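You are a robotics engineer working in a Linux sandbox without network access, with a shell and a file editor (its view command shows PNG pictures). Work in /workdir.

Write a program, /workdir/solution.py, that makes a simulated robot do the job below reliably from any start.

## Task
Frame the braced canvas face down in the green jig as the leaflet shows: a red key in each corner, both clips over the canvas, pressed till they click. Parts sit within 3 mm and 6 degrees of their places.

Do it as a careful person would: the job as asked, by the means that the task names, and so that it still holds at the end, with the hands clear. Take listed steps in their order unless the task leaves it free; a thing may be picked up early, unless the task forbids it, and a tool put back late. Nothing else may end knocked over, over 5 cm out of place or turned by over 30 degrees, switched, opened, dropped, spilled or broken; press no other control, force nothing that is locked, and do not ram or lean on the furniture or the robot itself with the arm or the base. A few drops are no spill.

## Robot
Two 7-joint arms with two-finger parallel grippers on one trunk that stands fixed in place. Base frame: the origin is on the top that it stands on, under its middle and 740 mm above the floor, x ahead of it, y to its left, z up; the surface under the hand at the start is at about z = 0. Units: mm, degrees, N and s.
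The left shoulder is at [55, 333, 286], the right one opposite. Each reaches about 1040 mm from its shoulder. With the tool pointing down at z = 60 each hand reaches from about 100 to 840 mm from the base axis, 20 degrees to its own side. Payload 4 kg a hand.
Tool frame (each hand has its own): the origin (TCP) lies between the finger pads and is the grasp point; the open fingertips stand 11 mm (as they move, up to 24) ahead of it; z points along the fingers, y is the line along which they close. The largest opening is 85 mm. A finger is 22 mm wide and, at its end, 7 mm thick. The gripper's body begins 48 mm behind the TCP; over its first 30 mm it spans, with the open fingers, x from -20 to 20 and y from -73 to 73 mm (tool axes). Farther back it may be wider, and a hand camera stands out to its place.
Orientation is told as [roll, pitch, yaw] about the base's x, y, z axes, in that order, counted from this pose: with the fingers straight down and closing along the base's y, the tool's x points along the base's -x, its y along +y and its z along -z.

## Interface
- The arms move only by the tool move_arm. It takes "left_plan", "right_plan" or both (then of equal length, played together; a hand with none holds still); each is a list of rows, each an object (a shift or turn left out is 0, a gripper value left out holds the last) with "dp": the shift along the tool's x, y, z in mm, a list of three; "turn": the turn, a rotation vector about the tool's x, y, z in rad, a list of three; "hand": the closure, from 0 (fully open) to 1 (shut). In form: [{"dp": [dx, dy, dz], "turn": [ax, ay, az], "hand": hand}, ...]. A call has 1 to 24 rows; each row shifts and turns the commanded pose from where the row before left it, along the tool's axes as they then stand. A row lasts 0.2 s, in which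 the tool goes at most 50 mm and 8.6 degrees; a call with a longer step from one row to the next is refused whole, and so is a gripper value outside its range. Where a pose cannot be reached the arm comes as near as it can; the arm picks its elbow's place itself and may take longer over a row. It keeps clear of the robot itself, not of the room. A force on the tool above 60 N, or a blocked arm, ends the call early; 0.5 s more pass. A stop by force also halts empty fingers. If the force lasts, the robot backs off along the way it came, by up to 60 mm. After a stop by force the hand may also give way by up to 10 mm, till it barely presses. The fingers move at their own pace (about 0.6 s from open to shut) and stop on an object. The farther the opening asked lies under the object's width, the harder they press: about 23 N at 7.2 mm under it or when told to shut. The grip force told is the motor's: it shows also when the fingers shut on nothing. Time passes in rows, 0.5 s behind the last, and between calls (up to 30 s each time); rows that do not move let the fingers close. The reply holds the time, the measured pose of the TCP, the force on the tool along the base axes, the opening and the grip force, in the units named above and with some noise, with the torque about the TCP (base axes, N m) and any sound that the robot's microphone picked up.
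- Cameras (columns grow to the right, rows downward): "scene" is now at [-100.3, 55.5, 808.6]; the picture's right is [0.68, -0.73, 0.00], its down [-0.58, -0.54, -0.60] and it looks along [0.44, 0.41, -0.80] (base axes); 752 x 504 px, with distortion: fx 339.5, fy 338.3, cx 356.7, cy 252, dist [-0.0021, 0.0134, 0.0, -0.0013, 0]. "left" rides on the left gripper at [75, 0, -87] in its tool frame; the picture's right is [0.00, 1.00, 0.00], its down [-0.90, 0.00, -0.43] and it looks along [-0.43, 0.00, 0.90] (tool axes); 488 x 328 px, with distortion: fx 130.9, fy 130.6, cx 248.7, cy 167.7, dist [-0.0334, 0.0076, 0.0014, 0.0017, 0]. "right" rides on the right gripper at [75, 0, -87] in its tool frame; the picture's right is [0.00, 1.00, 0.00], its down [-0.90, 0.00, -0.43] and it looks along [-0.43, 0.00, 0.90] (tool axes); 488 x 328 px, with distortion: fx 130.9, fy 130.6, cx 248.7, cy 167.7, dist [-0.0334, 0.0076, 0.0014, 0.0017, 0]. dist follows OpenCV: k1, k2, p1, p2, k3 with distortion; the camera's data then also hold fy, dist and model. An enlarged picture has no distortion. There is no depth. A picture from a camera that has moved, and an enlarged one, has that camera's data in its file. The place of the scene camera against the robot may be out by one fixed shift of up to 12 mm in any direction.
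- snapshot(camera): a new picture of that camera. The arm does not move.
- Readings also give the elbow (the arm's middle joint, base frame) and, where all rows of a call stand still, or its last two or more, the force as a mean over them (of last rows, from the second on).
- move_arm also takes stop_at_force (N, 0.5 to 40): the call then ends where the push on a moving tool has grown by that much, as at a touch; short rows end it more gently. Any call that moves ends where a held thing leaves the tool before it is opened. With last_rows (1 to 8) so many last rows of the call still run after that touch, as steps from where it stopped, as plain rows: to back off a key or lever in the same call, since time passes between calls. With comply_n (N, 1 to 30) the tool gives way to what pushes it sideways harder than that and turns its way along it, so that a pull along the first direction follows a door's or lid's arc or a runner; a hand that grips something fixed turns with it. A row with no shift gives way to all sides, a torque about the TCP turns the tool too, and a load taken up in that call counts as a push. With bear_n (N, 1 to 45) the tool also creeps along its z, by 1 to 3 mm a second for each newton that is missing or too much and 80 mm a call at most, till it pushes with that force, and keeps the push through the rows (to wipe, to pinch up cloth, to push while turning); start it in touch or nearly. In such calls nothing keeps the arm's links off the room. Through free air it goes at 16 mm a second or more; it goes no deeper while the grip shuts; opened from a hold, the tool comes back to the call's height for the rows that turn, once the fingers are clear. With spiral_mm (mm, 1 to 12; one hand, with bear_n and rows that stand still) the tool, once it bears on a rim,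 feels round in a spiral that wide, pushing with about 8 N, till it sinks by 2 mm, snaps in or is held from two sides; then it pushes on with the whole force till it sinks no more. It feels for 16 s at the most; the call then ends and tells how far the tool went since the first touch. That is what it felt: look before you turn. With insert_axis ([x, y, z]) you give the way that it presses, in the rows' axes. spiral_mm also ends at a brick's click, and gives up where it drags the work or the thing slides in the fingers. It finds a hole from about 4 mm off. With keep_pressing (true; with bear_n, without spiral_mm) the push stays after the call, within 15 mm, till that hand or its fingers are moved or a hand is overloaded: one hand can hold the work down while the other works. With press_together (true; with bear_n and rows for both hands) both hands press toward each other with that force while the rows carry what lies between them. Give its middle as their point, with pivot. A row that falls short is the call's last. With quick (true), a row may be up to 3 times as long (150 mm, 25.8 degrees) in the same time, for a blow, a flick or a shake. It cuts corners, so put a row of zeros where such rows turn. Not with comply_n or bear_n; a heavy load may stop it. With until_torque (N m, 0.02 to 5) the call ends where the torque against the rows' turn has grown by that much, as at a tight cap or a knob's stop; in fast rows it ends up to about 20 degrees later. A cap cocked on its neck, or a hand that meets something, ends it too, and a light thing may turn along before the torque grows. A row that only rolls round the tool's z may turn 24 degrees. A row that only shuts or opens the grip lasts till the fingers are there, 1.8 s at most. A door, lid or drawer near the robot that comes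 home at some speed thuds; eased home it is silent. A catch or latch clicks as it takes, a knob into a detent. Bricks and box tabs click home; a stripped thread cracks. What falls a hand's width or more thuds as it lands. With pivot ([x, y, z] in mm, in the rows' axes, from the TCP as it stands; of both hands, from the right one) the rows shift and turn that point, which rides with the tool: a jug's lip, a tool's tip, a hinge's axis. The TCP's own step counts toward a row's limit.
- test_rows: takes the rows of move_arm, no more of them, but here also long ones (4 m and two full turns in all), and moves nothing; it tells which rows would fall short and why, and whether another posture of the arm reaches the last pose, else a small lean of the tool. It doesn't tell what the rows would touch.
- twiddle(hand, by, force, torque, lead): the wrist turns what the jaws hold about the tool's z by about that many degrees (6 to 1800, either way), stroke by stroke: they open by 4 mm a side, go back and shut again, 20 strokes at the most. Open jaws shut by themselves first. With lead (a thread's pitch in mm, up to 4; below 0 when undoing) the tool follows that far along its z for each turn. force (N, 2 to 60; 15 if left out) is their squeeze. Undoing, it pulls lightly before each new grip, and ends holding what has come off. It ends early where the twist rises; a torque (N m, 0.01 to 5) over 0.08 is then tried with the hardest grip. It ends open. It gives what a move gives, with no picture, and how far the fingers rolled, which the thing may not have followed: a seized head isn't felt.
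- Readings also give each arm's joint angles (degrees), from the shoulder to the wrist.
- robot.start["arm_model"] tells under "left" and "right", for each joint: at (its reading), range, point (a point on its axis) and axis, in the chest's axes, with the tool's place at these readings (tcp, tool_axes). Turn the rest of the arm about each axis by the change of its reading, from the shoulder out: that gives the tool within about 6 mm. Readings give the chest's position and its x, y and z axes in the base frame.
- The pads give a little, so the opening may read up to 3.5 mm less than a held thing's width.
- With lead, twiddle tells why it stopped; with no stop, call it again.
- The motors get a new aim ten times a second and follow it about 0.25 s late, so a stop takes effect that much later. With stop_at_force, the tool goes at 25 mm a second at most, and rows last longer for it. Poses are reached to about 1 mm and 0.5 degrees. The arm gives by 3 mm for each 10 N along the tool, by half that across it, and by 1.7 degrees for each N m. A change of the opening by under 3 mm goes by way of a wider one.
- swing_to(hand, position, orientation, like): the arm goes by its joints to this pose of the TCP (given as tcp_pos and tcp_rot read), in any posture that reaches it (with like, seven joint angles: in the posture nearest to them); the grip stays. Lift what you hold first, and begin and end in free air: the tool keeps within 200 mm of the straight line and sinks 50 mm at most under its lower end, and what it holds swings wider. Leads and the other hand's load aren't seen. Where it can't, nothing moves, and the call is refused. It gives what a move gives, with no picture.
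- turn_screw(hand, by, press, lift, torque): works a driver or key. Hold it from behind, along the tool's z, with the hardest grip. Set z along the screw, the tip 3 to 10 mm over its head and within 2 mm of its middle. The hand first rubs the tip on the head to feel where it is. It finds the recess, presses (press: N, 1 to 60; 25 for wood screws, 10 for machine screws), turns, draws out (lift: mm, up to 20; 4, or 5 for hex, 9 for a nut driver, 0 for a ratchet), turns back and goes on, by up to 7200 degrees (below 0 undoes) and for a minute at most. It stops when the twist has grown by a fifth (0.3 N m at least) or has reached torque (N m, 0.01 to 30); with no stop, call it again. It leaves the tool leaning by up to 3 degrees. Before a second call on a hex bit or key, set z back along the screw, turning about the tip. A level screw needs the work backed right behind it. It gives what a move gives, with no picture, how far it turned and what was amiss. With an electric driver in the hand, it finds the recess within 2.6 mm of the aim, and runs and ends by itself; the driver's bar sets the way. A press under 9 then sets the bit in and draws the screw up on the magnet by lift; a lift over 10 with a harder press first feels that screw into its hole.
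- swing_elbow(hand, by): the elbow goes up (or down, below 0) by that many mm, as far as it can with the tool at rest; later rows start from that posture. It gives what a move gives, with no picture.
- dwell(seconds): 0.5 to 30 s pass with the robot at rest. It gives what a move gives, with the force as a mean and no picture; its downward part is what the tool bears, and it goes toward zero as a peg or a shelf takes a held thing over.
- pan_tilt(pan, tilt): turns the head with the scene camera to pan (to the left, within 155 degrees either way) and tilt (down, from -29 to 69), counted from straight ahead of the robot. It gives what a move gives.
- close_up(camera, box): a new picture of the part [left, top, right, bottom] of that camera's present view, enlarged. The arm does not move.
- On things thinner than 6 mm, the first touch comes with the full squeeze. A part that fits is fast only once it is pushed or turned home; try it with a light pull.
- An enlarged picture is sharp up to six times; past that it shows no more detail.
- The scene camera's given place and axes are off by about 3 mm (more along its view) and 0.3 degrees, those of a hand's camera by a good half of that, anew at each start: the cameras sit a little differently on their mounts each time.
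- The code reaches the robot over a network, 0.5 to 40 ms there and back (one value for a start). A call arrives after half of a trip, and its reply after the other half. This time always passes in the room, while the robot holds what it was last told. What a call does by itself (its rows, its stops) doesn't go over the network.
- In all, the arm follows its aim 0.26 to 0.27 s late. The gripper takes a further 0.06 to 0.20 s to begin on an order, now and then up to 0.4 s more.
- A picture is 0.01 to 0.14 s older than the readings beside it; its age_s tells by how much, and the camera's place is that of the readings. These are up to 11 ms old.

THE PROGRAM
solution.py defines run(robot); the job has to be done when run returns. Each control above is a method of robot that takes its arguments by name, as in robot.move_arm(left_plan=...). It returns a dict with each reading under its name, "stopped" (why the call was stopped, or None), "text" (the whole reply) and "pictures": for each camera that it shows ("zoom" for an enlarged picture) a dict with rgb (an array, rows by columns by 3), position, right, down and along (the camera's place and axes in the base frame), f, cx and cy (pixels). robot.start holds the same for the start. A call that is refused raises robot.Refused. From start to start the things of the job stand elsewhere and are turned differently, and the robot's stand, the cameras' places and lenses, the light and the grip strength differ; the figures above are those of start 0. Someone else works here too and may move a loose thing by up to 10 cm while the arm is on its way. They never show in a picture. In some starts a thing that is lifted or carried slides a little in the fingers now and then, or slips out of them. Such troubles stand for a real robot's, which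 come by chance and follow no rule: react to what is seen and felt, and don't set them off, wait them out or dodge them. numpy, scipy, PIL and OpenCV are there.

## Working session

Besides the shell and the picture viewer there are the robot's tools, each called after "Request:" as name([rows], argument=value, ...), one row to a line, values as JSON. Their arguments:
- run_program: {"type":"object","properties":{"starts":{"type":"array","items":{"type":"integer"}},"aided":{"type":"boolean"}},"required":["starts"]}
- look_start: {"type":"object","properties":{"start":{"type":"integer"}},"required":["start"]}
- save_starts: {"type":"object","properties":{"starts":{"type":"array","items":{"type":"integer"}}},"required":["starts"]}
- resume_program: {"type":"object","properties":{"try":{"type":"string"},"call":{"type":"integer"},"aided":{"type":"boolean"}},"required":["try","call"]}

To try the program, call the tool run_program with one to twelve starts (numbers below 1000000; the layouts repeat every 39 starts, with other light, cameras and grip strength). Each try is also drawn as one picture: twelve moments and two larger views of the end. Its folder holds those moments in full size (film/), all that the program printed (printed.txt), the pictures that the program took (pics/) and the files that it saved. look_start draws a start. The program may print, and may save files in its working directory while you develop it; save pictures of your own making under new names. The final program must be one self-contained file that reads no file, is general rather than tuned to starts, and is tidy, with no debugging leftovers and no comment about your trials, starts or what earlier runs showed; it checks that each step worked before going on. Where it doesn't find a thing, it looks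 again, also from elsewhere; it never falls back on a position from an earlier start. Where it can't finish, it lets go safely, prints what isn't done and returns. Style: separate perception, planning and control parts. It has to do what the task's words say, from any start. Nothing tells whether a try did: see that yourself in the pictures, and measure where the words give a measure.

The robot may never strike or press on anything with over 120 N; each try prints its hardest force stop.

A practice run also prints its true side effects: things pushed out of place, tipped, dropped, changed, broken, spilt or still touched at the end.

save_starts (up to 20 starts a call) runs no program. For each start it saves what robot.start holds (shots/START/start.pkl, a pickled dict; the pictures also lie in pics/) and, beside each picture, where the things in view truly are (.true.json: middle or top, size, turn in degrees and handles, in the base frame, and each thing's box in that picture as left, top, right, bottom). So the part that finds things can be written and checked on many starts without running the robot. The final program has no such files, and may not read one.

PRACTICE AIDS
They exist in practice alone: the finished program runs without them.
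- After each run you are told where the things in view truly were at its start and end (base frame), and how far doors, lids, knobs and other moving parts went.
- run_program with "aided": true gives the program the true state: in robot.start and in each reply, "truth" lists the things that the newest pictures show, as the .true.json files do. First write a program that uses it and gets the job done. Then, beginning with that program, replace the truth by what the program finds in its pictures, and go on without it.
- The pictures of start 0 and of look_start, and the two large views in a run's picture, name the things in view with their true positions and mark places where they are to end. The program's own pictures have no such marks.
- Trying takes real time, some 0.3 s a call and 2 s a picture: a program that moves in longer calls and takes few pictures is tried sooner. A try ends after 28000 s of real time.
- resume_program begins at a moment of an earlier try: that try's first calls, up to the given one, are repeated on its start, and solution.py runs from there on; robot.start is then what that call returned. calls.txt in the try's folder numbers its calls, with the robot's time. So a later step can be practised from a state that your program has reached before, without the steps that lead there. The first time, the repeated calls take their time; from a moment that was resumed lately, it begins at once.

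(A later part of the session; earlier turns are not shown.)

```bash
cd /workdir; cat src/80_job.py; cat tools/debug.py tools/build.sh tools/show.py
```

```text
# ======================================================================================
# Control, part 4: taking parts and putting them down
# ======================================================================================

class Hands:
    """What an arm does with a part once it hovers over the part or over where the part is to go."""

    def __init__(self, world):
        self.world = world

    def approach(self, arm, part, tool, beyond=0.0):
        """Comes down to a tool pose at a part; tells whether the fingers met something."""
        arm.line(shifted(tool, 35 * UP), rest=0)
        touched = arm.line(shifted(tool, -beyond * UP), step=5, touch=6, rest=2)
        part.rough = True
        return touched

    def pick(self, arm, part, grasp, goal):
        if self.approach(arm, part, part.pose @ grasp.tool):
            raise Trouble(f"the fingers came down on something at a {part.kind}")
        width = arm.grip()
        if not -4 < width - grasp.width < 2:
            arm.open_to(grasp.opening)
            raise Trouble(f"the fingers closed to {width:.0f} mm at a {part.kind}")
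        self.world.parts.remove(part)
        arm.load = Load(part, grasp, held_pose(part, grasp, arm.pose), goal)
        arm.rise(lift_from(part.pose))

    def drag(self, arm, part, touch, goal):
        """Draws a part over the table under the closed fingertips."""
        if not self.approach(arm, part, part.pose @ touch.tool, beyond=7):
            raise Trouble(f"the fingers found no {part.kind} to draw free")
        arm.line(shifted(arm.aim, place_of(goal.pose) - place_of(part.pose)), step=5, bear_n=4)
        part.pose, arm.aim = goal.pose, arm.pose
        arm.rise(lift_from(part.pose) - 5)

    def poise(self, arm, pose):
        """Brings the held part exactly to a pose in free air."""
        arm.line(arm.tool_for(shifted(pose, 3 * UP)), step=15)
        arm.trim(arm.tool_for(pose))

    def lower(self, arm, pose, touch=5.0, beyond=2.0):
        """Lowers the held part toward a pose till it bears; gives how far above the pose it stays."""
        arm.line(arm.tool_for(shifted(pose, -beyond * UP)), step=1.6, touch=touch, rest=2)
        return (arm.pose @ arm.load.in_tool)[2, 3] - pose[2, 3]

    def let_go(self, arm, pose, place=None):
        part = arm.load.part
        arm.open_to(arm.opening + RELEASE_PLAY)
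        part.pose, part.place, part.rough = pose, place, place is None
        self.world.parts.append(part)
        arm.load = None

    def set_down(self, arm, pose):
        if not arm.line(arm.tool_for(shifted(pose, 8 * UP)), step=5, touch=5):
            self.lower(arm, pose)
        self.let_go(arm, pose)
        arm.rise(lift_from(pose))

    def insert(self, arm, seat):
        """Sets the held part into its place; tells whether it went in."""
        ways = {"long moulding": self.insert_long, "short moulding": self.insert_short, "key": self.insert_key,
                "canvas": self.insert_canvas, "clip": self.insert_clip}
        return ways[arm.load.part.kind](arm, seat)

    def insert_long(self, arm, seat):
        seat = seat @ flat(0, -0.3)
        self.poise(arm, shifted(seat, (BLOCK_HEIGHT + 2) * UP))
        return self.lower(arm, seat) < 2

    def insert_short(self, arm, seat):
        """Comes in from outside just over the jig's blocks, so that the mitres find each other."""
        over = shifted(seat, (BLOCK_HEIGHT + 2.5) * UP)
        self.poise(arm, shifted(seat @ flat(0, -5), (MOULDING_HEIGHT + 2) * UP))
        if self.lower(arm, over @ flat(0, -5), beyond=0) > 3:
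            return False
        arm.trim(arm.tool_for(over @ flat(0, -0.3)))
        return self.lower(arm, seat @ flat(0, -0.3)) < 2

    def insert_key(self, arm, seat):
        """The fingers take a key into its pockets only as far as they stand back from its foot."""
        self.poise(arm, shifted(seat, (POCKET_DEPTH + 1.5) * UP))
        return self.lower(arm, shifted(seat, (POCKET_DEPTH - 5) * UP), beyond=1.5) < 2

    def insert_canvas(self, arm, seat):
        self.poise(arm, shifted(seat, (MOULDING_HEIGHT - LIP_HEIGHT + 1.5) * UP))
        return self.lower(arm, seat) < 2

    def insert_clip(self, arm, seat):
        self.poise(arm, shifted(seat, (PIN_HEIGHT + 1.5) * UP))
        arm.heard_click = False
        return self.lower(arm, seat, touch=12, beyond=5) < 2 or arm.heard_click

    def press(self, arm, point, force):
        """Presses down on a point with the closed fingertips; gives how far above it they stay."""
        tool = shifted(pads_over(rigid(turn=turn_of(arm.aim)), 0, 0, 0.5), point)
        arm.rise(16)
        arm.grip()
        arm.line(shifted(tool, 13 * UP), rest=0)
        arm.line(shifted(tool, -force / 3 * UP), step=2.5, touch=force, rest=2)
        return arm.pose[2, 3] - tool[2, 3]


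# ======================================================================================
# The job
# ======================================================================================

TOLERANCE = (2.5, 4 * DEG)      # how far from its place a part may sit
MOST_STEPS = 40                 # for one part
MOST_SETBACKS = 10


class Job:
    def __init__(self, robot):
        self.rig, self.world = Rig(robot), World()
        self.mover = Mover(self.rig, self.world)
        self.planner = self.mover.planner
        self.watcher = Watcher(self.rig, self.world, self.mover)
        self.hands = Hands(self.world)
        self.lost_at = None

    def work(self):
        self.watcher.survey_room()
        self.persist(self.take_stock)
        for kind, places in PLACES.items():
            for _ in places:
                self.persist(self.advance, kind)

    def persist(self, step, *arguments):
        """Repeats a step till it tells that it is done, making good what goes wrong on the way."""
        setbacks = 0
        for _ in range(MOST_STEPS):
            try:
                self.recover()
                if step(*arguments):
                    return
            except Trouble as trouble:
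                setbacks += 1
                if setbacks > MOST_SETBACKS or isinstance(trouble, Hopeless):
                    raise
                print(f"Setback: {trouble}")
        raise Trouble("the work makes no headway")

    def recover(self):
        """Takes note of a part that has slipped out, and lifts the hands clear of the things."""
        for arm in self.rig.arms:
            if arm.load and not arm.holds():
                self.lost_at, arm.load = place_of(arm.pose), None
            if arm.pose[2, 3] < HOVER:
                arm.aim = arm.pose
                arm.rise(HOVER + 25 - arm.pose[2, 3])

    def take_stock(self):
        self.watcher.search(PLACES, self.world.table_points())
        self.watcher.calibrate_one()
        return True

    def advance(self, kind):
        """Does the next thing toward fitting one more part of a kind; tells whether it is in its place."""
        for arm in self.rig.arms:
            if arm.load:
                return self.deliver(arm)
        if self.lost_at is not None or not self.world.loose(kind):
            near, self.lost_at = self.lost_at, None
            if not self.watcher.find(kind, near) and not self.world.loose(kind):
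                raise Hopeless(f"a {kind} is nowhere to be seen")
        self.fetch(kind)
        return False

    def lose(self, part, why):
        self.world.parts.remove(part)
        self.lost_at = place_of(part.pose)
        raise Trouble(f"a {part.kind} {why}")

    def fetch(self, kind):
        """Takes up a part, unless a look from above it calls for a new plan."""
        transfer = self.planner.transfer(kind, self.mover.starts())
        if transfer is None:
            raise Hopeless(f"no {kind} can be brought to its place")
        arm, part, grasp = self.rig.arm(transfer.side), transfer.part, transfer.grasp
        if not self.watcher.cameras[arm].calibrated:
            self.watcher.calibrate(arm)
            return
        part.setbacks += 0.3
        self.mover.go(arm, transfer.posture)
        arm.open_to(grasp.opening)
        planned = part.pose
        for other in self.world.parts:
            if other is not part and other.rough and finger_room(planned @ grasp.tool, grasp.opening, other.solids()) < 15:
                self.watcher.measure(arm, other)
        if not self.watcher.measure(arm, part):
            self.lose(part, "is not where it was seen")
        distance, angle = gap_between(planned, part.pose)
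        if distance < 20 and angle < 12 * DEG and self.planner.fingers_fit(part, part.pose, grasp.tool, grasp.opening):
            (self.hands.pick if grasp.width else self.hands.drag)(arm, part, grasp, transfer.goal)

    def deliver(self, arm):
        """Brings the held part to its place or to a free spot; tells whether it is in its place."""
        load = arm.load
        choice = self.planner.delivery(arm.side, load, arm.posture)
        if choice is None:
            raise Hopeless(f"there is nowhere to put the {load.part.kind}")
        load.goal, posture = choice
        try:
            self.mover.go(arm, posture)
        except NoWay:
            load.goal = None
            raise
        known = self.watcher.measure_load(arm)
        if load.goal.place is None:
            self.hands.set_down(arm, load.goal.pose)
            return False
        if not known:
            load.tries = 0
            raise Trouble(f"the {load.part.kind} does not sit in the fingers as it should")
        distance, angle = gap_between(inverse(load.in_tool), load.grasp.tool)
        if distance > 5 or angle > 4 * DEG:
            load.grasp = replace(load.grasp, tool=inverse(load.in_tool))
            raise Trouble(f"the {load.part.kind} has slid in the fingers")
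        self.fit_in(arm, load.part, load.goal)
        return True

    def seat_for(self, arm, kind, goal):
        """The place of the held part, after a fresh look at the mouldings that it goes onto."""
        if kind in ("key", "clip"):
            x, y, _ = place_of(PLACES[kind][goal.place])
            self.watcher.measure_frame(arm, [(sx, sy) for sx, sy in QUADRANTS if sx * x >= -1 and sy * y > 0])
        seat = self.world.seat(kind, goal.place)
        return seat @ flat(0, 0, 0, np.pi * round(yaw_of(inverse(seat) @ goal.pose) / np.pi))

    def fit_in(self, arm, part, goal):
        hover, seat = arm.aim, self.seat_for(arm, part.kind, goal)
        arm.load.tries -= 1
        if not self.hands.insert(arm, seat):
            arm.rise(hover[2, 3] - arm.aim[2, 3])
            raise Trouble(f"a {part.kind} did not go into its place")
        self.hands.let_go(arm, seat, goal.place)
        home = True
        if part.kind == "key":
            home = self.hands.press(arm, np.r_[seat[:2, 3], FRAME_TOP], 8) < 2
        elif part.kind == "clip" and not arm.heard_click:
            home = self.hands.press(arm, apply(seat, CLIP_HEIGHT * UP), 25) < 1.5 or arm.heard_click
        arm.rise(hover[2, 3] - arm.aim[2, 3])
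        self.check(arm, part, home)

    def check(self, arm, part, home):
        """Looks at a part that was just let go of."""
        if part.kind == "key":
            if not (home and self.watcher.sees_key(arm, part)):
                self.lose(part, "has not gone down into its pockets")
            if not self.world.open_places("key"):
                self.watcher.measure_frame(arm)
            return
        if not self.watcher.measure(arm, part):
            self.lose(part, "is not in its place")
        distance, angle = part.shape.gap_between(part.pose, self.world.nominal(part.kind, part.place))
        if distance > TOLERANCE[0] or angle > TOLERANCE[1] or not home:
            part.place = None
            raise Trouble(f"a {part.kind} sits {distance:.1f} mm and {angle / DEG:.1f} degrees off its place")

    def wind_up(self):
        """Puts down what is still held, takes the hands clear, and tells what is not done."""
        for arm in self.rig.arms if self.world.back else ():
            try:
                self.recover()
                if arm.load:
                    arm.load.tries, arm.load.goal = 0, None
                    self.deliver(arm)
                self.mover.rest(arm)
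            except Trouble as trouble:
                print(f"The {arm.side} arm stays where it is: {trouble}")
        left = [f"{len(self.world.open_places(kind))} x {kind}" for kind in PLACES if self.world.open_places(kind)]
        print(f"Not fitted: {', '.join(left)}" if left else "The frame is finished.")


def run(robot):
    job = Job(robot)
    try:
        job.work()
    except Trouble as trouble:
        print(f"Giving up: {trouble}")
    job.wind_up()

# ---------------- development wrapper (never part of the final program) ----------------
import sys, pickle, time as _time, traceback
np.set_printoptions(suppress=True,precision=1,linewidth=200)
LOG=[]; _T0=_time.time(); _JOB=[None]
_OUT=open('trace.txt','w')
_print=print
_N=[0]
def _p(*a):
    t='[%4.0f|%3d]'%(_JOB[0].rig.reading['time'],_N[0])
    _print(t,*a,file=_OUT,flush=True)
    if a[0].startswith(('END','STOPPED','Setback','Trace','Not','Giving','The ','REFUSED')): _print(t,*[str(x)[-700:] for x in a])
print=_p
def _xy(P): return '(%.1f %.1f %.1f|%.1f)'%(P[0,3],P[1,3],P[2,3],yaw_of(P)/DEG)
def _d(P): return '(%.1f %.1f %.1f|%.1f %.1f %.1f)'%(*P[:3,3],*(turn_of(P)/DEG))
def _wrap(cls,name,after=None,before=None):
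    f=getattr(cls,name) if cls else globals()[name]
    def g(*a,**k):
        s=before(*a,**k) if before else None
        r=f(*a,**k)
        if after: after(r,s,*a,**k)
        return r
    if cls: setattr(cls,name,g)
    else: globals()[name]=g
_call0=Rig.call
def _call(rig,control,**k):
    try: r=_call0(rig,control,**k)
    except NoWay as e:
        _p('REFUSED',str(e)); _p('  from',[a.posture/DEG for a in rig.arms],{n:np.array(v) for n,v in k.items() if 'plan' not in n}); raise
    _N[0]+=1
    if r.get('stopped') and 'as much as was asked' not in r['stopped']: _p('STOPPED',control,r['stopped']); _p('  at',[place_of(a.pose) for a in rig.arms],[a.opening for a in rig.arms])
    m=re.search(r'heard:.*',r.get('text',''))
    if m: _p('   ',m.group(0))
    return r
Rig.call=_call
def _zoom(v,s,cam,*a,**k):
    occ=[('B',o.centres,np.array(o.radii)) if isinstance(o,Balls) else ('S',o.corners,o.planes) for o in v.occluders]
    arm=getattr(cam,'arm',None); v.idx=len(LOG)
    LOG.append(dict(png=cv2.imencode('.png',v.rgb)[1],f=v.focal,c=v.centre,pose=v.pose,occ=occ,cam=cam.name,n=_N[0],tool=arm.pose if arm else None,
        parts=[(p.kind,p.pose,p.place) for p in cam.world.parts],jig=cam.world.jig,leaflet=cam.world.leaflet,load=(arm.load.part.kind,arm.load.in_tool) if arm and arm.load else None))
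_wrap(Camera,'zoom',_zoom)
def _ix(views): return [v.idx for v in views] if len(views)<5 else '%d..%d'%(views[0].idx,views[-1].idx)
_wrap(Watcher,'survey_room',lambda r,s,w:_p('room',_xy(w.world.jig),'leaf',_xy(w.world.leaflet),w.world.left,w.world.back,w.world.front))
_wrap(None,'fit_mount',lambda r,s,sh,P,views,o:_p('mount',_d(r[0]),'score %.2f'%r[1].score,'jig',_xy(r[1].pose),_ix(views)))
_last=[None]
_wrap(None,'locate',lambda r,s,*a,**k:_last.__setitem__(0,r))
def _sc(f,kind): return '%.2f:'%f.score+' '.join('%.2f/%d'%(d.score,len(d.points)) for d in f.details(SHAPES[kind]))
def _rec(r,s,kind,pose,views,*a,**k):
    if views:
        f=_last[0]; _p('  rec',kind,'OK' if r else 'NO',_xy(f.pose),'d',_xy(inverse(pose)@f.pose),_sc(f,kind),_ix(views))
_wrap(None,'recognise',_rec)
_wrap(None,'fit_in_hand',lambda r,s,load,tool,views:_p('  inhand',load.part.kind,_sc(r,load.part.kind),_d(rigid(apply(inverse(tool),place_of(r.pose))-place_of(load.in_tool),turn_of(inverse(tool)@r.pose@inverse(load.in_tool)))),_ix(views)))
_wrap(Planner,'transfer',lambda r,s,pl,kind,st:_p('PLAN',kind,r and '%s %s -> %s %s lean %.0f gc %.1f open %.0f cost %.1f'%(r.side,_xy(r.part.pose),r.goal.place,_xy(r.goal.pose),np.degrees(np.arccos(-r.grasp.tool[2,2])),r.grasp.cost,r.grasp.opening,r.cost),'%.1fs'%(_time.process_time()-s)),lambda *a:_time.process_time())
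_wrap(Arm,'grip',lambda r,s,arm:arm.opening>3 and _p('  grip %.1f F %.0f'%(r,arm.read('grasp_force')),'err',place_of(arm.pose)-place_of(arm.aim)))
def _low(r,s,job,arm,pose,*a,**k): _p('  lower left %.1f'%r,'part-seat',_d(inverse(pose)@arm.pose@arm.load.in_tool),'F',np.array(arm.read('contact_force')))
_wrap(Hands,'lower',_low)
_wrap(Hands,'drag',lambda r,s,h,arm,part,t,g:_p('  dragged to',_xy(g.pose)))
_wrap(Hands,'press',lambda r,s,job,arm,*a:_p('  press %.1f'%r,'F',np.array(arm.read('contact_force'))))
def _frame(r,s,w,*a,**k): _p('  frame',' '.join(_xy(inverse(w.world.nominal(p.kind,p.place))@p.pose) for p in w.world.fitted('long moulding','short moulding')),_ix(r))
_wrap(Watcher,'measure_frame',_frame)
_wrap(Job,'check',lambda r,s,job,arm,part,home:_p('FITTED',part.kind,part.place,_xy(inverse(job.world.nominal(part.kind,part.place))@part.pose),len(LOG)-1))
_wrap(Watcher,'search',lambda r,s,w,*a,**k:(_p('FOUND',r,len(w.world.parts)),_SURVEY.append(dict(jig=w.world.jig,leaflet=w.world.leaflet,b=(w.world.left,w.world.back,w.world.front),parts=[(p.kind,p.pose,p.place) for p in w.world.parts]))))
_SURVEY=[]
_wrap(Mover,'go_to_see',lambda r,s,m,pt,d:_p('see',pt.mean(0),len(pt),r and r.side,len(LOG)))
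_wrap(Space,'route',lambda r,s,*a,**k:(r is None or len(r)>2 or _time.process_time()-s>2) and _p('  route',r and len(r),'%.1fs'%(_time.process_time()-s)),lambda *a,**k:_time.process_time())
class _Stop(Exception): pass
_STOP=globals().get('STOP_AFTER')
_Job=Job
class Job(_Job):
    def __init__(self,robot): _JOB[0]=self; super().__init__(robot)
    def advance(self,kind):
        if _STOP in ('survey',kind): raise _Stop()
        return super().advance(kind)
_run=run
def run(robot):
    try: _run(robot)
    except _Stop: pass
    except Exception: _p('Trace',traceback.format_exc())
    job=_JOB[0]
    _p('END real %.0f cpu %.0f pics %d'%(_time.time()-_T0,_time.process_time(),len(LOG)))
    pickle.dump(dict(log=LOG,survey=_SURVEY,final=[(p.kind,p.pose,p.place) for p in job.world.parts],jig=job.world.jig),open('log.pkl','wb'))
#!/bin/bash
# usage: build.sh [final | "python prelude"]
cd /workdir
if [ "$1" = final ]; then cat src/*.py > solution.py; else (cat src/*.py; echo "$1"; cat tools/debug.py) > solution.py; fi
python3 -c "import ast;ast.parse(open('solution.py').read())" && python3 -m pyflakes solution.py 2>/dev/null | head
# show.py cols scale run:idx,idx[,a-b] ... [o]   (o = overlay the world as it was known right after)
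exec(open('/workdir/tools/dev.py').read())
cols=int(sys.argv[1]); sc=float(sys.argv[2]); ims=[]; ov='o' in sys.argv
for a in sys.argv[3:]:
    if a=='o': continue
    run,ix=a.split(':'); L=load_log(run)['log']
    for t in ix.split(','):
        for i in range(int(t.split('-')[0]),int(t.split('-')[-1])+1):
            e=L[i]; v=view_of(e); im=bright(v.rgb)
            if ov:
                items=[(SHAPES[k],P) for k,P,_ in e['parts']]+([(SHAPES[e['load'][0]],e['tool']@e['load'][1])] if e['load'] else [])
                for sh,P in items+[(JIG,e['jig'])]:
                    for p in EdgePoints(sh,P,v,spacing=6).pixels: cv2.circle(im,tuple(np.round(p).astype(int).tolist()),1,(255,255,0),-1)
            im=cv2.resize(im,(int(488*sc),int(328*sc)),interpolation=cv2.INTER_AREA)
            cv2.putText(im,'%s:%d %s'%(run[-7:],i,e['cam']),(3,14),0,0.45,(0,255,255),1); ims.append(im)
sheet(ims,cols)
```

```bash
cd /workdir; cat tools/dev.py; timeout 120 python3 tools/show.py 3 1 018_start3:84 018_start44:126 018_start47:87 018_start49:83 018_start50:105,103 018_start58:160,77,81; ls -la view
```

```text
import glob, pickle, json, time, sys
for f in sorted(glob.glob('/workdir/src/*.py')):
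    exec(compile(open(f).read(), f, 'exec'))
np.set_printoptions(suppress=True,precision=2,linewidth=200)
def overlay(view, items, sc=2, gain=1.0):
    im=np.clip(view.rgb[:,:,::-1]*gain,0,255).astype(np.uint8)
    im=cv2.resize(im,None,fx=sc,fy=sc,interpolation=cv2.INTER_CUBIC)
    for shape,pose in items:
        e=EdgePoints(shape,pose,view,spacing=5)
        for p in e.pixels: cv2.circle(im,tuple(np.round((p+0.5)*sc-0.5).astype(int).tolist()),0 if sc<2 else 1,(255,255,0),-1)
    return im
def sheet(ims,cols,name='view/a.png'):
    h=max(i.shape[0] for i in ims); w=max(i.shape[1] for i in ims)
    ims=[cv2.copyMakeBorder(i,0,h-i.shape[0],0,w-i.shape[1],cv2.BORDER_CONSTANT) for i in ims]
    while len(ims)%cols: ims.append(ims[0]*0)
    cv2.imwrite('/workdir/'+name,np.vstack([np.hstack(ims[i:i+cols]) for i in range(0,len(ims),cols)]))
def tool_of(e):
    T=np.eye(4); T[:3,:3]=e['R']; T[:3,3]=e['p']; return T
KIND={'long frame moulding':'long moulding','short frame moulding':'short moulding','butterfly key':'key','braced canvas':'canvas','canvas clip':'clip'}
def truth_pose(t):
    k=KIND[t['name']]; P=flat(t['centre'][0],t['centre'][1],0,t['yaw']*DEG)
    return P@flat(0,{'long moulding':-3.5,'short moulding':-3.5,'clip':-11.5}.get(k,0))
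def truths(layout):
    out=[]
    for f in sorted(glob.glob('/workdir/shots/%d/pics/*.true.json'%layout)):
        for t in json.load(open(f))['things']:
            if t['name'] in KIND:
                P=truth_pose(t)
                if not any(k==KIND[t['name']] and norm(P[:3,3]-Q[:3,3])<5 for k,Q in out): out.append((KIND[t['name']],P))
    return out
def tiles(start):
    d=pickle.load(open('/workdir/runs/014_start%d/tiles.pkl'%start,'rb'))
    vs=[View(dict(rgb=e['rgb'],f=e['f'][0],fy=e['f'][1],cx=e['c'][0]+.5,cy=e['c'][1]+.5),e['pose'],[Balls(*e['occ'])]) for e in d['log']]
    return d,vs
def true_world(k):
    s=pickle.load(open('/workdir/shots/%d/start.pkl'%k,'rb')); JJ=pickle.load(open('/workdir/tools/jigs.pkl','rb'))
    w=World(); w.jig=JJ[k]; w.left,w.back,w.front=-600,445,-375
    x,y=w.jig[:2,3]; w.jig=flat(round((x-45)/50)*50+45,round(y/50)*50 if x<320 else y,0,-np.pi/2)
    C={a:Chain(s['arm_model'][a],s['chest position']) for a in ('left','right')}
    q={a:np.radians(s[a+'_joint angles']) for a in C}
    p=s['pictures']['scene']; v=View(p,camera_pose(p),[Balls.joined([C[a].body(q[a]) for a in C])])
    w.leaflet=locate(STANDING_LEAFLET,w.jig@flat(0,190),[v],160,20*DEG).pose
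    w.parts=[Part(kk,P) for kk,P in truths(k)]
    return w,C,q
def load_log(run):
    return pickle.load(open(glob.glob('/workdir/runs/%s/log.pkl'%run)[0],'rb'))
def view_of(e):
    occ=[Balls(a,b) if t=='B' else Solid(a,b) for t,a,b in e['occ']]
    return View(dict(rgb=cv2.imdecode(e['png'],1),f=e['f'][0],fy=e['f'][1],cx=e['c'][0]+.5,cy=e['c'][1]+.5),e['pose'],occ)
def bright(rgb):
    g=200/max(np.percentile(rgb,97),1); return np.clip(rgb[:,:,::-1]*max(g,1),0,255).astype(np.uint8).copy()
total 2388
drwxr-xr-x 2 agent agent    4096 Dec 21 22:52 .
drwxr-xr-x 9 agent agent    4096 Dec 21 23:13 ..
-rw-r--r-- 1 agent agent 1724721 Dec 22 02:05 a.png
-rw-r--r-- 1 agent agent  708213 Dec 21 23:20 b.png
```

View /workdir/view/a.png

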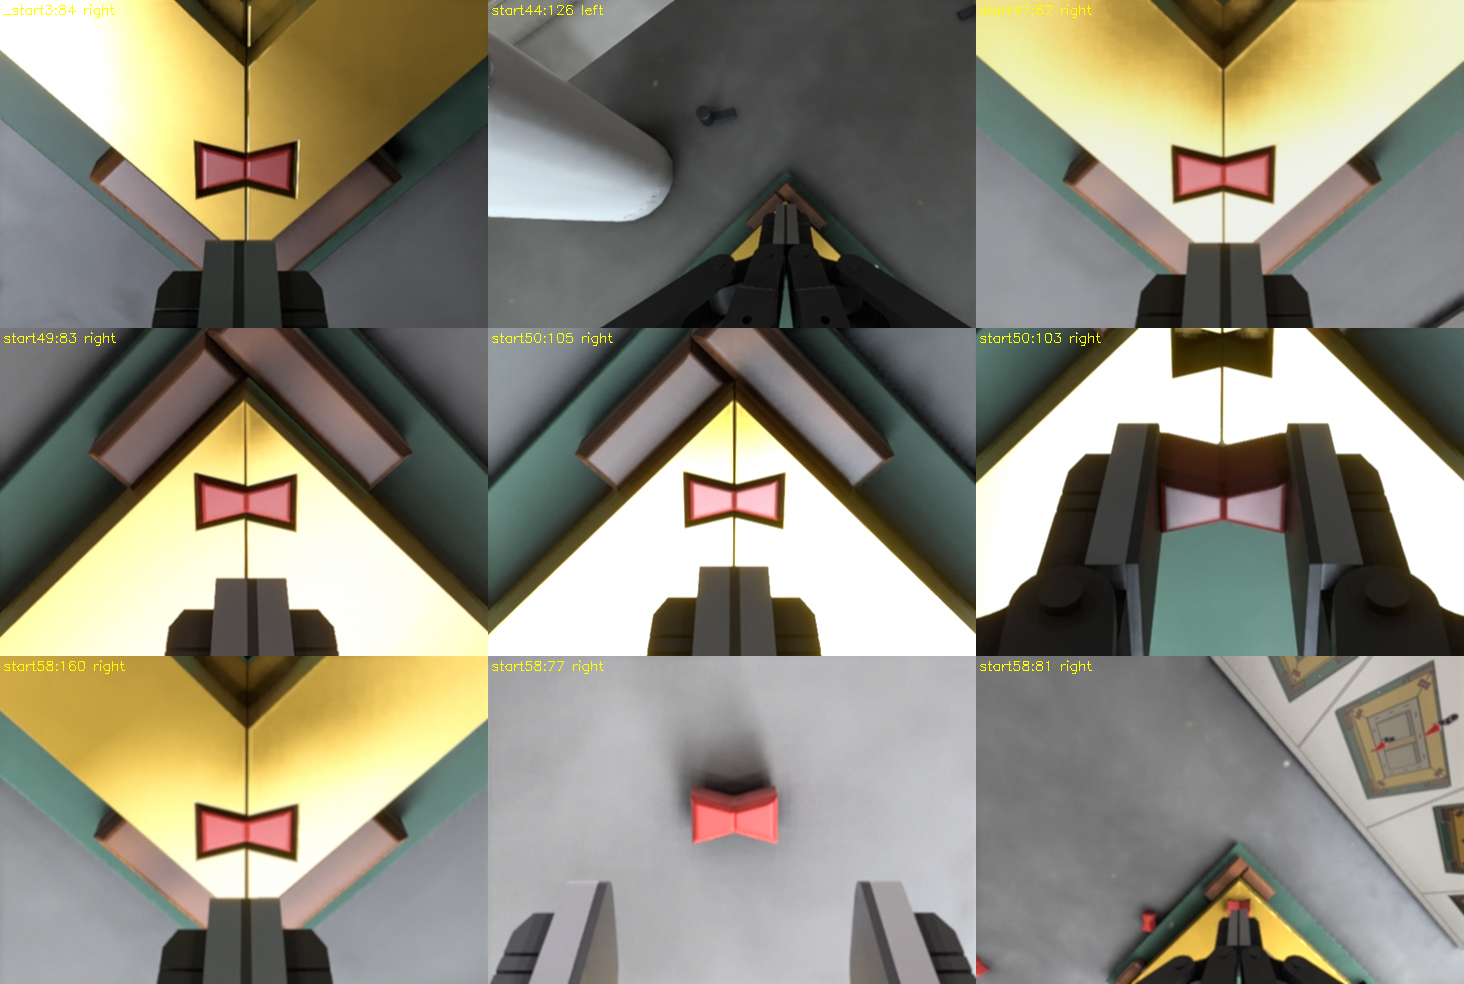

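```bash
cd /workdir; grep -h -B2 -A3 "STOPPED" runs/018_*/trace.txt | cut -c1-190 | head -90
```

```text
[ 171|105]   rec long moulding OK (323.7 159.9 0.0|-45.3) d (-0.0 -0.1 0.0|-0.1) 0.88:0.76/22 0.81/32 [56, 57]
[ 176|108]   grip 34.1 F 39 err [ 0.3  0.1 -0.1]
[ 179|109] STOPPED move_arm stopped in row 7 (right hand): the held thing left the tool; the commanded pose is now the measured one
[ 179|109]   at [array([386.6, 386.1, 609.2]), array([322.9, 159.9, 109. ])] [85.0, 0.0]
[ 179|109] Setback: stopped in row 7 (right hand): the held thing left the tool; the commanded pose is now the measured one
[ 179|114]   rec long moulding NO (317.7 154.2 0.0|-49.6) d (-0.0 0.0 0.0|0.0) 0.74:0.72/29 0.00/0 58..62
--
[ 677|395]   rec key OK (323.1 214.8 0.0|45.2) d (-0.9 0.3 0.0|0.4) 0.81:0.81/58 [159]
[ 682|398]   grip 22.2 F 26 err [ 0.2 -0.4 -0.8]
[ 686|400] STOPPED swing_to stopped (right hand): the held thing left the tool; the commanded pose is now the measured one
[ 686|400]   at [array([361.4, 468.6, 609.1]), array([231.5, 131.6, 104.6])] [0.3, 0.3]
[ 686|400] Setback: stopped (right hand): the held thing left the tool; the commanded pose is now the measured one
[ 686|406]   rec key OK (353.9 186.5 0.0|-24.6) d (-1.3 -0.5 0.0|-6.0) 0.79:0.79/51 [165]
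--
[  91| 75]   rec long moulding NO (319.1 205.0 0.0|-12.5) d (-0.0 0.0 0.0|-0.0) 0.87:0.52/10 0.69/32 38..50
[  91| 75]   rec long moulding NO (319.1 205.0 0.0|-12.5) d (-0.0 -0.0 0.0|0.0) 0.87:0.52/10 0.69/32 38..50
[  99| 76] STOPPED swing_to stopped (left hand): the held thing left the tool; the commanded pose is now the measured one
[  99| 76]   at [array([323.1, 227.2, 108. ]), array([ 312.3, -115.7,  608.9])] [0.2, 85.3]
[  99| 76] Setback: stopped (left hand): the held thing left the tool; the commanded pose is now the measured one
[  99| 81]   rec long moulding NO (319.1 205.3 0.0|-12.7) d (-0.0 0.0 0.0|-0.0) 0.92:0.00/0 0.72/30 51..55
--
[ 694|407]   rec key OK (439.6 -9.7 0.0|64.4) d (-0.2 -0.5 0.0|0.1) 0.75:0.75/44 [172]
[ 699|410]   grip 22.1 F 20 err [ 0.8 -0.4  0.1]
[ 703|412] STOPPED swing_to stopped (right hand): the held thing left the tool; the commanded pose is now the measured one
[ 703|412]   at [array([386.3, 386.1, 609. ]), array([283.1,  19.3, 104.2])] [0.2, 0.0]
[ 703|412] Setback: stopped (right hand): the held thing left the tool; the commanded pose is now the measured one
[ 717|420] see [61.6 -0.2  0. ] 6 right 178
```

```bash
cd /workdir; for s in 3 47 49 50; do echo == $s; grep -B7 "moulding did not go" runs/018_start$s/trace.txt | cut -c1-200; done; echo; head -40 runs/018_start45/trace.txt | cut -c1-180; cat runs/018_start52/trace.txt
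```

```text
== 3
[ 188|106] FOUND True 11
[ 188|106] PLAN short moulding right (246.8 -268.2 0.0|-172.7) -> 0 (295.1 107.4 12.0|-179.9) lean 12 gc 0.7 open 52 cost 1.8 3.2s
[ 194|109]   rec short moulding OK (247.8 -268.2 0.0|-172.6) d (-0.9 0.2 0.0|0.2) 0.86:0.60/22 0.77/35 [63, 64]
[ 200|112]   grip 33.8 F 44 err [-0.2  0.6 -0.6]
[ 205|115]   inhand short moulding 0.60:0.42/31 0.00/0 (1.4 -0.0 -0.7|-0.0 0.6 -0.1) [65]
[ 210|118]   lower left 0.8 part-seat (-0.9 0.4 0.8|-0.1 0.0 -0.0) F [ 0.3 -0.7 -0.4]
[ 213|120]   lower left 5.3 part-seat (-1.2 -0.1 5.3|-0.1 -0.2 -0.1) F [ 1.3 -0.7  1.2]
[ 214|121] Setback: a short moulding did not go into its place
[ 215|123]   inhand short moulding 0.61:0.46/31 0.00/0 (-1.0 0.1 0.2|0.2 -0.3 0.3) [66]
[ 221|127]   lower left 0.5 part-seat (-0.8 -0.2 0.5|-0.1 0.5 0.0) F [-0.3 -1.4  1.5]
[ 224|129]   lower left 2.4 part-seat (-1.3 0.2 2.4|-0.2 0.6 -0.2) F [ 0.6 -0.2  0.3]
[ 226|130] Setback: a short moulding did not go into its place
== 47
[ 121| 75]   rec long moulding OK (377.1 -101.1 12.0|89.7) d (-0.9 -0.6 0.0|-0.2) 0.86:0.70/13 0.78/28 [49, 50]
[ 121| 75] FITTED long moulding 1 (-0.9 -0.6 0.0|-0.2) 50
[ 121| 75] PLAN long moulding right (241.6 204.7 0.0|-0.5) -> 0 (213.6 -99.7 12.0|-90.2) lean 0 gc 0.0 open 52 cost 1.1 0.6s
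[ 126| 79]   rec long moulding OK (240.3 205.3 0.0|-0.5) d (-1.3 0.6 0.0|-0.0) 0.93:0.80/22 0.81/32 [51, 52]
[ 132| 82]   grip 34.2 F 40 err [ 0.5  0.2 -0.5]
[ 137| 85]   inhand long moulding 0.77:0.80/22 0.00/0 (-0.4 0.2 1.6|0.2 -1.7 0.1) [53]
[ 142| 88]   lower left 6.7 part-seat (-0.1 0.1 6.7|-0.2 0.3 0.1) F [ 0.2 -0.6 -0.5]
[ 143| 89] Setback: a long moulding did not go into its place
[ 144| 91]   inhand long moulding 0.79:0.81/23 0.00/0 (-0.1 0.0 0.7|0.1 0.3 -0.1) [54]
[ 149| 94]   lower left 6.1 part-seat (-0.1 -0.3 6.1|0.2 0.2 0.0) F [-0.1 -0.2 -0.5]
[ 150| 95] Setback: a long moulding did not go into its place
== 49
[ 205|111] PLAN short moulding left (244.9 -288.8 0.0|-176.3) -> 1 (294.9 -107.5 12.0|-0.2) lean 0 gc 0.0 open 52 cost 1.7 0.6s
[ 211|116]   rec canvas OK (254.2 -407.7 0.0|3.5) d (0.5 -0.7 0.0|-0.0) 0.93:0.00/0 0.90/99 0.92/110 0.90/79 [54, 55, 56]
[ 211|118]   rec short moulding OK (245.2 -289.4 0.0|-176.4) d (-0.3 0.6 0.0|-0.1) 0.87:0.79/35 0.80/28 [57, 58]
[ 218|121]   grip 33.9 F 26 err [-0.2 -0.4  0.4]
[ 229|124]   inhand short moulding 0.78:0.00/0 0.68/31 (-0.7 0.2 2.0|0.1 -2.7 0.4) [59]
[ 234|127]   lower left 0.5 part-seat (-0.7 -0.2 0.5|-0.2 0.3 -0.2) F [1.5 0.7 1.6]
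[ 237|129]   lower left 3.1 part-seat (-0.5 -0.4 3.1|-0.1 0.2 -0.2) F [-0.7  1.3  0.5]
[ 239|130] Setback: a short moulding did not go into its place
== 50
[ 151|113] PLAN short moulding left (265.4 -341.4 0.0|-179.9) -> 0 (295.0 7.0 12.0|-179.9) lean 0 gc 0.0 open 52 cost 1.6 1.4s
[ 159|116]   rec short moulding OK (266.8 -273.8 0.0|179.5) d (0.2 0.7 0.0|0.1) 0.88:0.00/0 0.80/25 [72]
[ 159|118]   rec short moulding OK (264.2 -341.9 0.0|-179.9) d (1.2 0.5 0.0|0.0) 0.78:0.76/36 0.43/26 [73, 74]
[ 165|121]   grip 33.9 F 20 err [ 1.1  0.4 -0.5]
[ 171|124]   inhand short moulding 0.73:0.00/0 0.68/29 (-2.4 -0.1 1.8|-0.0 -3.7 -0.0) [75]
[ 177|128]   lower left 2.4 part-seat (-0.2 -0.2 2.4|-0.2 0.2 0.2) F [-0.7 -0.7 -0.5]
[ 179|130]   lower left 5.3 part-seat (-0.3 -0.0 5.3|-0.1 -0.0 0.2) F [-0.1  0.   0.1]
[ 181|131] Setback: a short moulding did not go into its place
[ 182|133]   inhand short moulding 0.77:0.00/0 0.70/31 (-0.6 -0.0 1.6|-0.0 -2.7 -0.0) [76]
[ 182|133] Setback: the short moulding has slid in the fingers
[ 184|135]   inhand short moulding 0.80:0.00/0 0.73/32 (0.0 -0.0 1.1|-0.0 -0.1 -0.1) [77]
[ 188|138]   lower left 0.7 part-seat (-0.5 -0.3 0.7|-0.2 0.3 0.1) F [-1.2  0.5  1.2]
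[ 192|141]   lower left 2.2 part-seat (-0.2 -0.1 2.2|-0.1 0.2 0.1) F [ 0.2  0.1 -0.3]
[ 194|142] Setback: a short moulding did not go into its place

[   0|  2] room (241.1 342.8 0.0|-89.8) leaf (446.3 354.9 0.0|-100.2) -588 440 -368
[   3| 10]   rec short moulding OK (275.1 75.6 0.0|170.2) d (0.0 0.0 0.0|-0.0) 0.83:0.58/28 0.71/40 3..8
[   3| 10]   rec short moulding OK (175.7 160.0 0.0|179.9) d (-0.0 -0.0 0.0|-0.0) 0.81:0.67/40 0.47/20 3..8
[   3| 10]   rec canvas OK (264.4 -65.7 0.0|-12.0) d (-0.0 -0.0 0.0|-0.0) 0.86:0.86/90 0.82/90 0.77/58 0.87/86 3..8
[   3| 11]   rec key OK (61.0 689.5 0.0|-19.6) d (-0.3 -0.5 0.0|-1.4) 0.75:0.75/30 [9]
[   3| 12]   rec key OK (47.7 776.8 0.0|-63.4) d (0.0 -1.4 0.0|-9.2) 0.79:0.79/28 [10]
[   3| 13]   rec clip OK (2.7 625.6 0.0|-138.6) d (-0.1 -0.1 0.0|0.1) 0.72:0.72/87 [11]
[  75| 35] mount (2.3 -2.2 2.5|0.0 0.1 -0.0) score 0.85 jig (245.3 349.4 0.0|-89.9) 18..27
[  79| 36] see [175.4 547.2   0. ] 211 left 28
[  79| 38]   rec long moulding NO (197.9 562.0 0.0|175.8) d (0.0 -0.0 0.0|-0.0) 0.64:0.46/19 0.39/10 3..29
[  79| 40]   rec long moulding OK (197.4 561.4 0.0|175.8) d (0.5 0.6 0.0|0.1) 0.80:0.72/23 0.59/26 [30, 31]
[  79| 40]   rec long moulding NO (273.2 667.2 0.0|-19.1) d (0.0 0.0 0.0|-0.0) 0.46:0.59/10 0.31/40 3..29
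[  79| 42]   rec long moulding OK (274.7 672.7 0.0|-15.9) d (-0.4 5.7 0.0|3.2) 0.88:0.76/26 0.66/16 [32, 33]
[  79| 43]   rec key OK (294.4 758.5 0.0|-9.7) d (-0.5 0.4 0.0|7.0) 0.82:0.82/27 [34]
[  93| 44] see [363.2 837.1   0. ] 135 left 35
[  93| 47]   rec key OK (345.1 795.2 0.0|45.2) d (0.1 0.1 0.0|-7.5) 0.72:0.72/30 [37]
[  93| 48]   rec clip OK (296.1 818.2 0.0|27.7) d (-0.5 0.2 0.0|-0.7) 0.71:0.71/98 [38]
[  93| 48] FOUND True 11
[  93| 48] PLAN long moulding left (197.4 561.4 0.0|175.8) -> 1 (326.8 349.5 12.0|90.1) lean 0 gc 0.0 open 52 cost 1.7 0.8s
[ 105| 52]   rec long moulding NO (199.1 561.5 0.0|175.9) d (-1.7 -0.2 0.0|0.0) 0.73:0.09/22 0.75/32 [39, 40]
[ 105| 52] Setback: a long moulding is not where it was seen
[ 105| 55]   rec long moulding NO (197.5 561.8 0.0|175.9) d (0.0 -0.0 0.0|-0.0) 0.66:0.57/20 0.34/24 [41, 42, 43]
[ 105| 57]   rec long moulding NO (199.3 561.5 0.0|175.9) d (-1.8 0.1 0.0|-0.0) 0.72:0.06/22 0.75/32 [44, 45]
[ 105| 57]   rec long moulding NO (197.5 561.8 0.0|175.9) d (0.0 0.0 0.0|-0.0) 0.66:0.57/20 0.34/24 [41, 42, 43]
[ 105| 59]   rec long moulding NO (199.3 561.5 0.0|175.9) d (-1.8 0.2 0.0|-0.0) 0.72:0.06/22 0.74/32 [46, 47]
[ 105| 59]   rec long moulding NO (197.5 561.8 0.0|175.9) d (0.0 0.0 0.0|-0.0) 0.66:0.57/20 0.34/24 [41, 42, 43]
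[ 105| 61]   rec long moulding NO (199.3 561.5 0.0|175.9) d (-1.8 0.2 0.0|-0.0) 0.72:0.06/22 0.74/32 [48, 49]
[ 105| 61]   rec long moulding NO (260.2 517.8 0.0|0.1) d (0.2 0.0 0.0|0.0) 0.58:0.01/7 0.02/6 [41, 42, 43]
[ 105| 63]   rec long moulding NO (257.0 518.1 0.0|-4.2) d (-2.9 0.2 0.0|-4.2) 0.51:0.01/13 0.04/6 [50, 51]
[ 105| 63]   rec long moulding NO (263.1 517.8 0.0|0.1) d (2.7 0.0 0.0|0.0) 0.57:-0.02/14 0.00/0 [41, 42, 43]
[ 105| 65]   rec long moulding NO (255.0 518.3 0.0|-4.1) d (-5.4 0.5 0.0|-4.2) 0.52:0.00/13 0.06/8 [52, 53]
[ 117| 69]   rec long moulding NO (197.5 561.8 0.0|175.9) d (0.0 -0.0 0.0|-0.0) 0.66:0.57/20 0.34/24 41..56
[ 117| 69]   rec long moulding NO (197.5 561.8 0.0|175.9) d (0.0 0.0 0.0|-0.0) 0.66:0.57/20 0.34/24 41..56
[ 117| 69]   rec long moulding NO (197.5 561.8 0.0|175.9) d (0.0 0.0 0.0|-0.0) 0.66:0.57/20 0.34/24 41..56
[ 128| 71]   rec long moulding NO (197.5 561.8 0.0|175.9) d (0.0 -0.0 0.0|-0.0) 0.66:0.57/20 0.34/24 41..57
[ 128| 71]   rec long moulding NO (197.5 561.8 0.0|175.9) d (0.0 0.0 0.0|-0.0) 0.66:0.57/20 0.34/24 41..57
[ 128| 71]   rec long moulding NO (197.5 561.8 0.0|175.9) d (0.0 0.0 0.0|-0.0) 0.66:0.57/20 0.34/24 41..57
[ 139| 72] see [197.5 561.8  22. ] 2 left 58
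[ 139| 74]   rec long moulding OK (197.8 561.7 0.0|175.9) d (0.0 0.0 0.0|-0.0) 0.69:0.57/41 0.42/37 41..59
[ 139| 74] FOUND True 11
[   8| 11] Giving up: the jig is not in sight
[   8| 11] Not fitted: 2 x long moulding, 2 x short moulding, 4 x key, 1 x canvas, 2 x clip
[   8| 11] END real 27 cpu 6 pics 8
```

```bash
cd /workdir; ls runs/018_start47; sed -n 84,95p runs/018_start47/calls.txt | cut -c1-420; timeout 120 python3 tools/show.py 3 1 018_start47:53,54 018_start49:59 018_start50:75-77 018_start45:39,40 018_start52:1 o
```

```text
calls.txt
film
film.png
log.pkl
pics
printed.txt
solution.py
trace.txt
84 137.2 s swing_to
85 137.2 s close_up
86 138.8 s move_arm
87 139.6 s swing_to
88 141.7 s move_arm
89 143.2 s move_arm
90 144.1 s swing_to
91 144.1 s close_up
92 145.8 s move_arm
93 146.6 s swing_to
94 148.8 s move_arm
95 150.3 s move_armTraceback (most recent call last):
    m, n = a.shape[-2:]
    ^^^^
ValueError: not enough values to unpack (expected 2, got 0)

During handling of the above exception, another exception occurred:

Traceback (most recent call last):
  File "/workdir/tools/show.py", line 13, in <module>
    for p in EdgePoints(sh,P,v,spacing=6).pixels: cv2.circle(im,tuple(np.round(p).astype(int).tolist()),1,(255,255,0),-1)
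             ~~~~~~~~~~^^^^^^^^^^^^^^^^^^
  File "/workdir/src/20_fit.py", line 111, in __init__
    to_eye = apply(inverse(pose), view.eye) - (a + b) / 2
                   ~~~~~~~^^^^^^
  File "/workdir/src/00_head.py", line 54, in inverse
    return np.linalg.inv(pose)
           ~~~~~~~~~~~~~^^^^^^
numpy.linalg.LinAlgError: 0-dimensional array given. Array must be at least two-dimensional
```

```bash
cd /workdir; sed -i "s/for sh,P in items+\[(JIG,e\['jig'\])\]:/for sh,P in items+([(JIG,e['jig'])] if e['jig'] is not None else []):/" tools/show.py; timeout 120 python3 tools/show.py 3 1 018_start47:53,54 018_start49:59 018_start50:75-77 018_start45:39,40 018_start52:1 o
```

```text
(no output)
```

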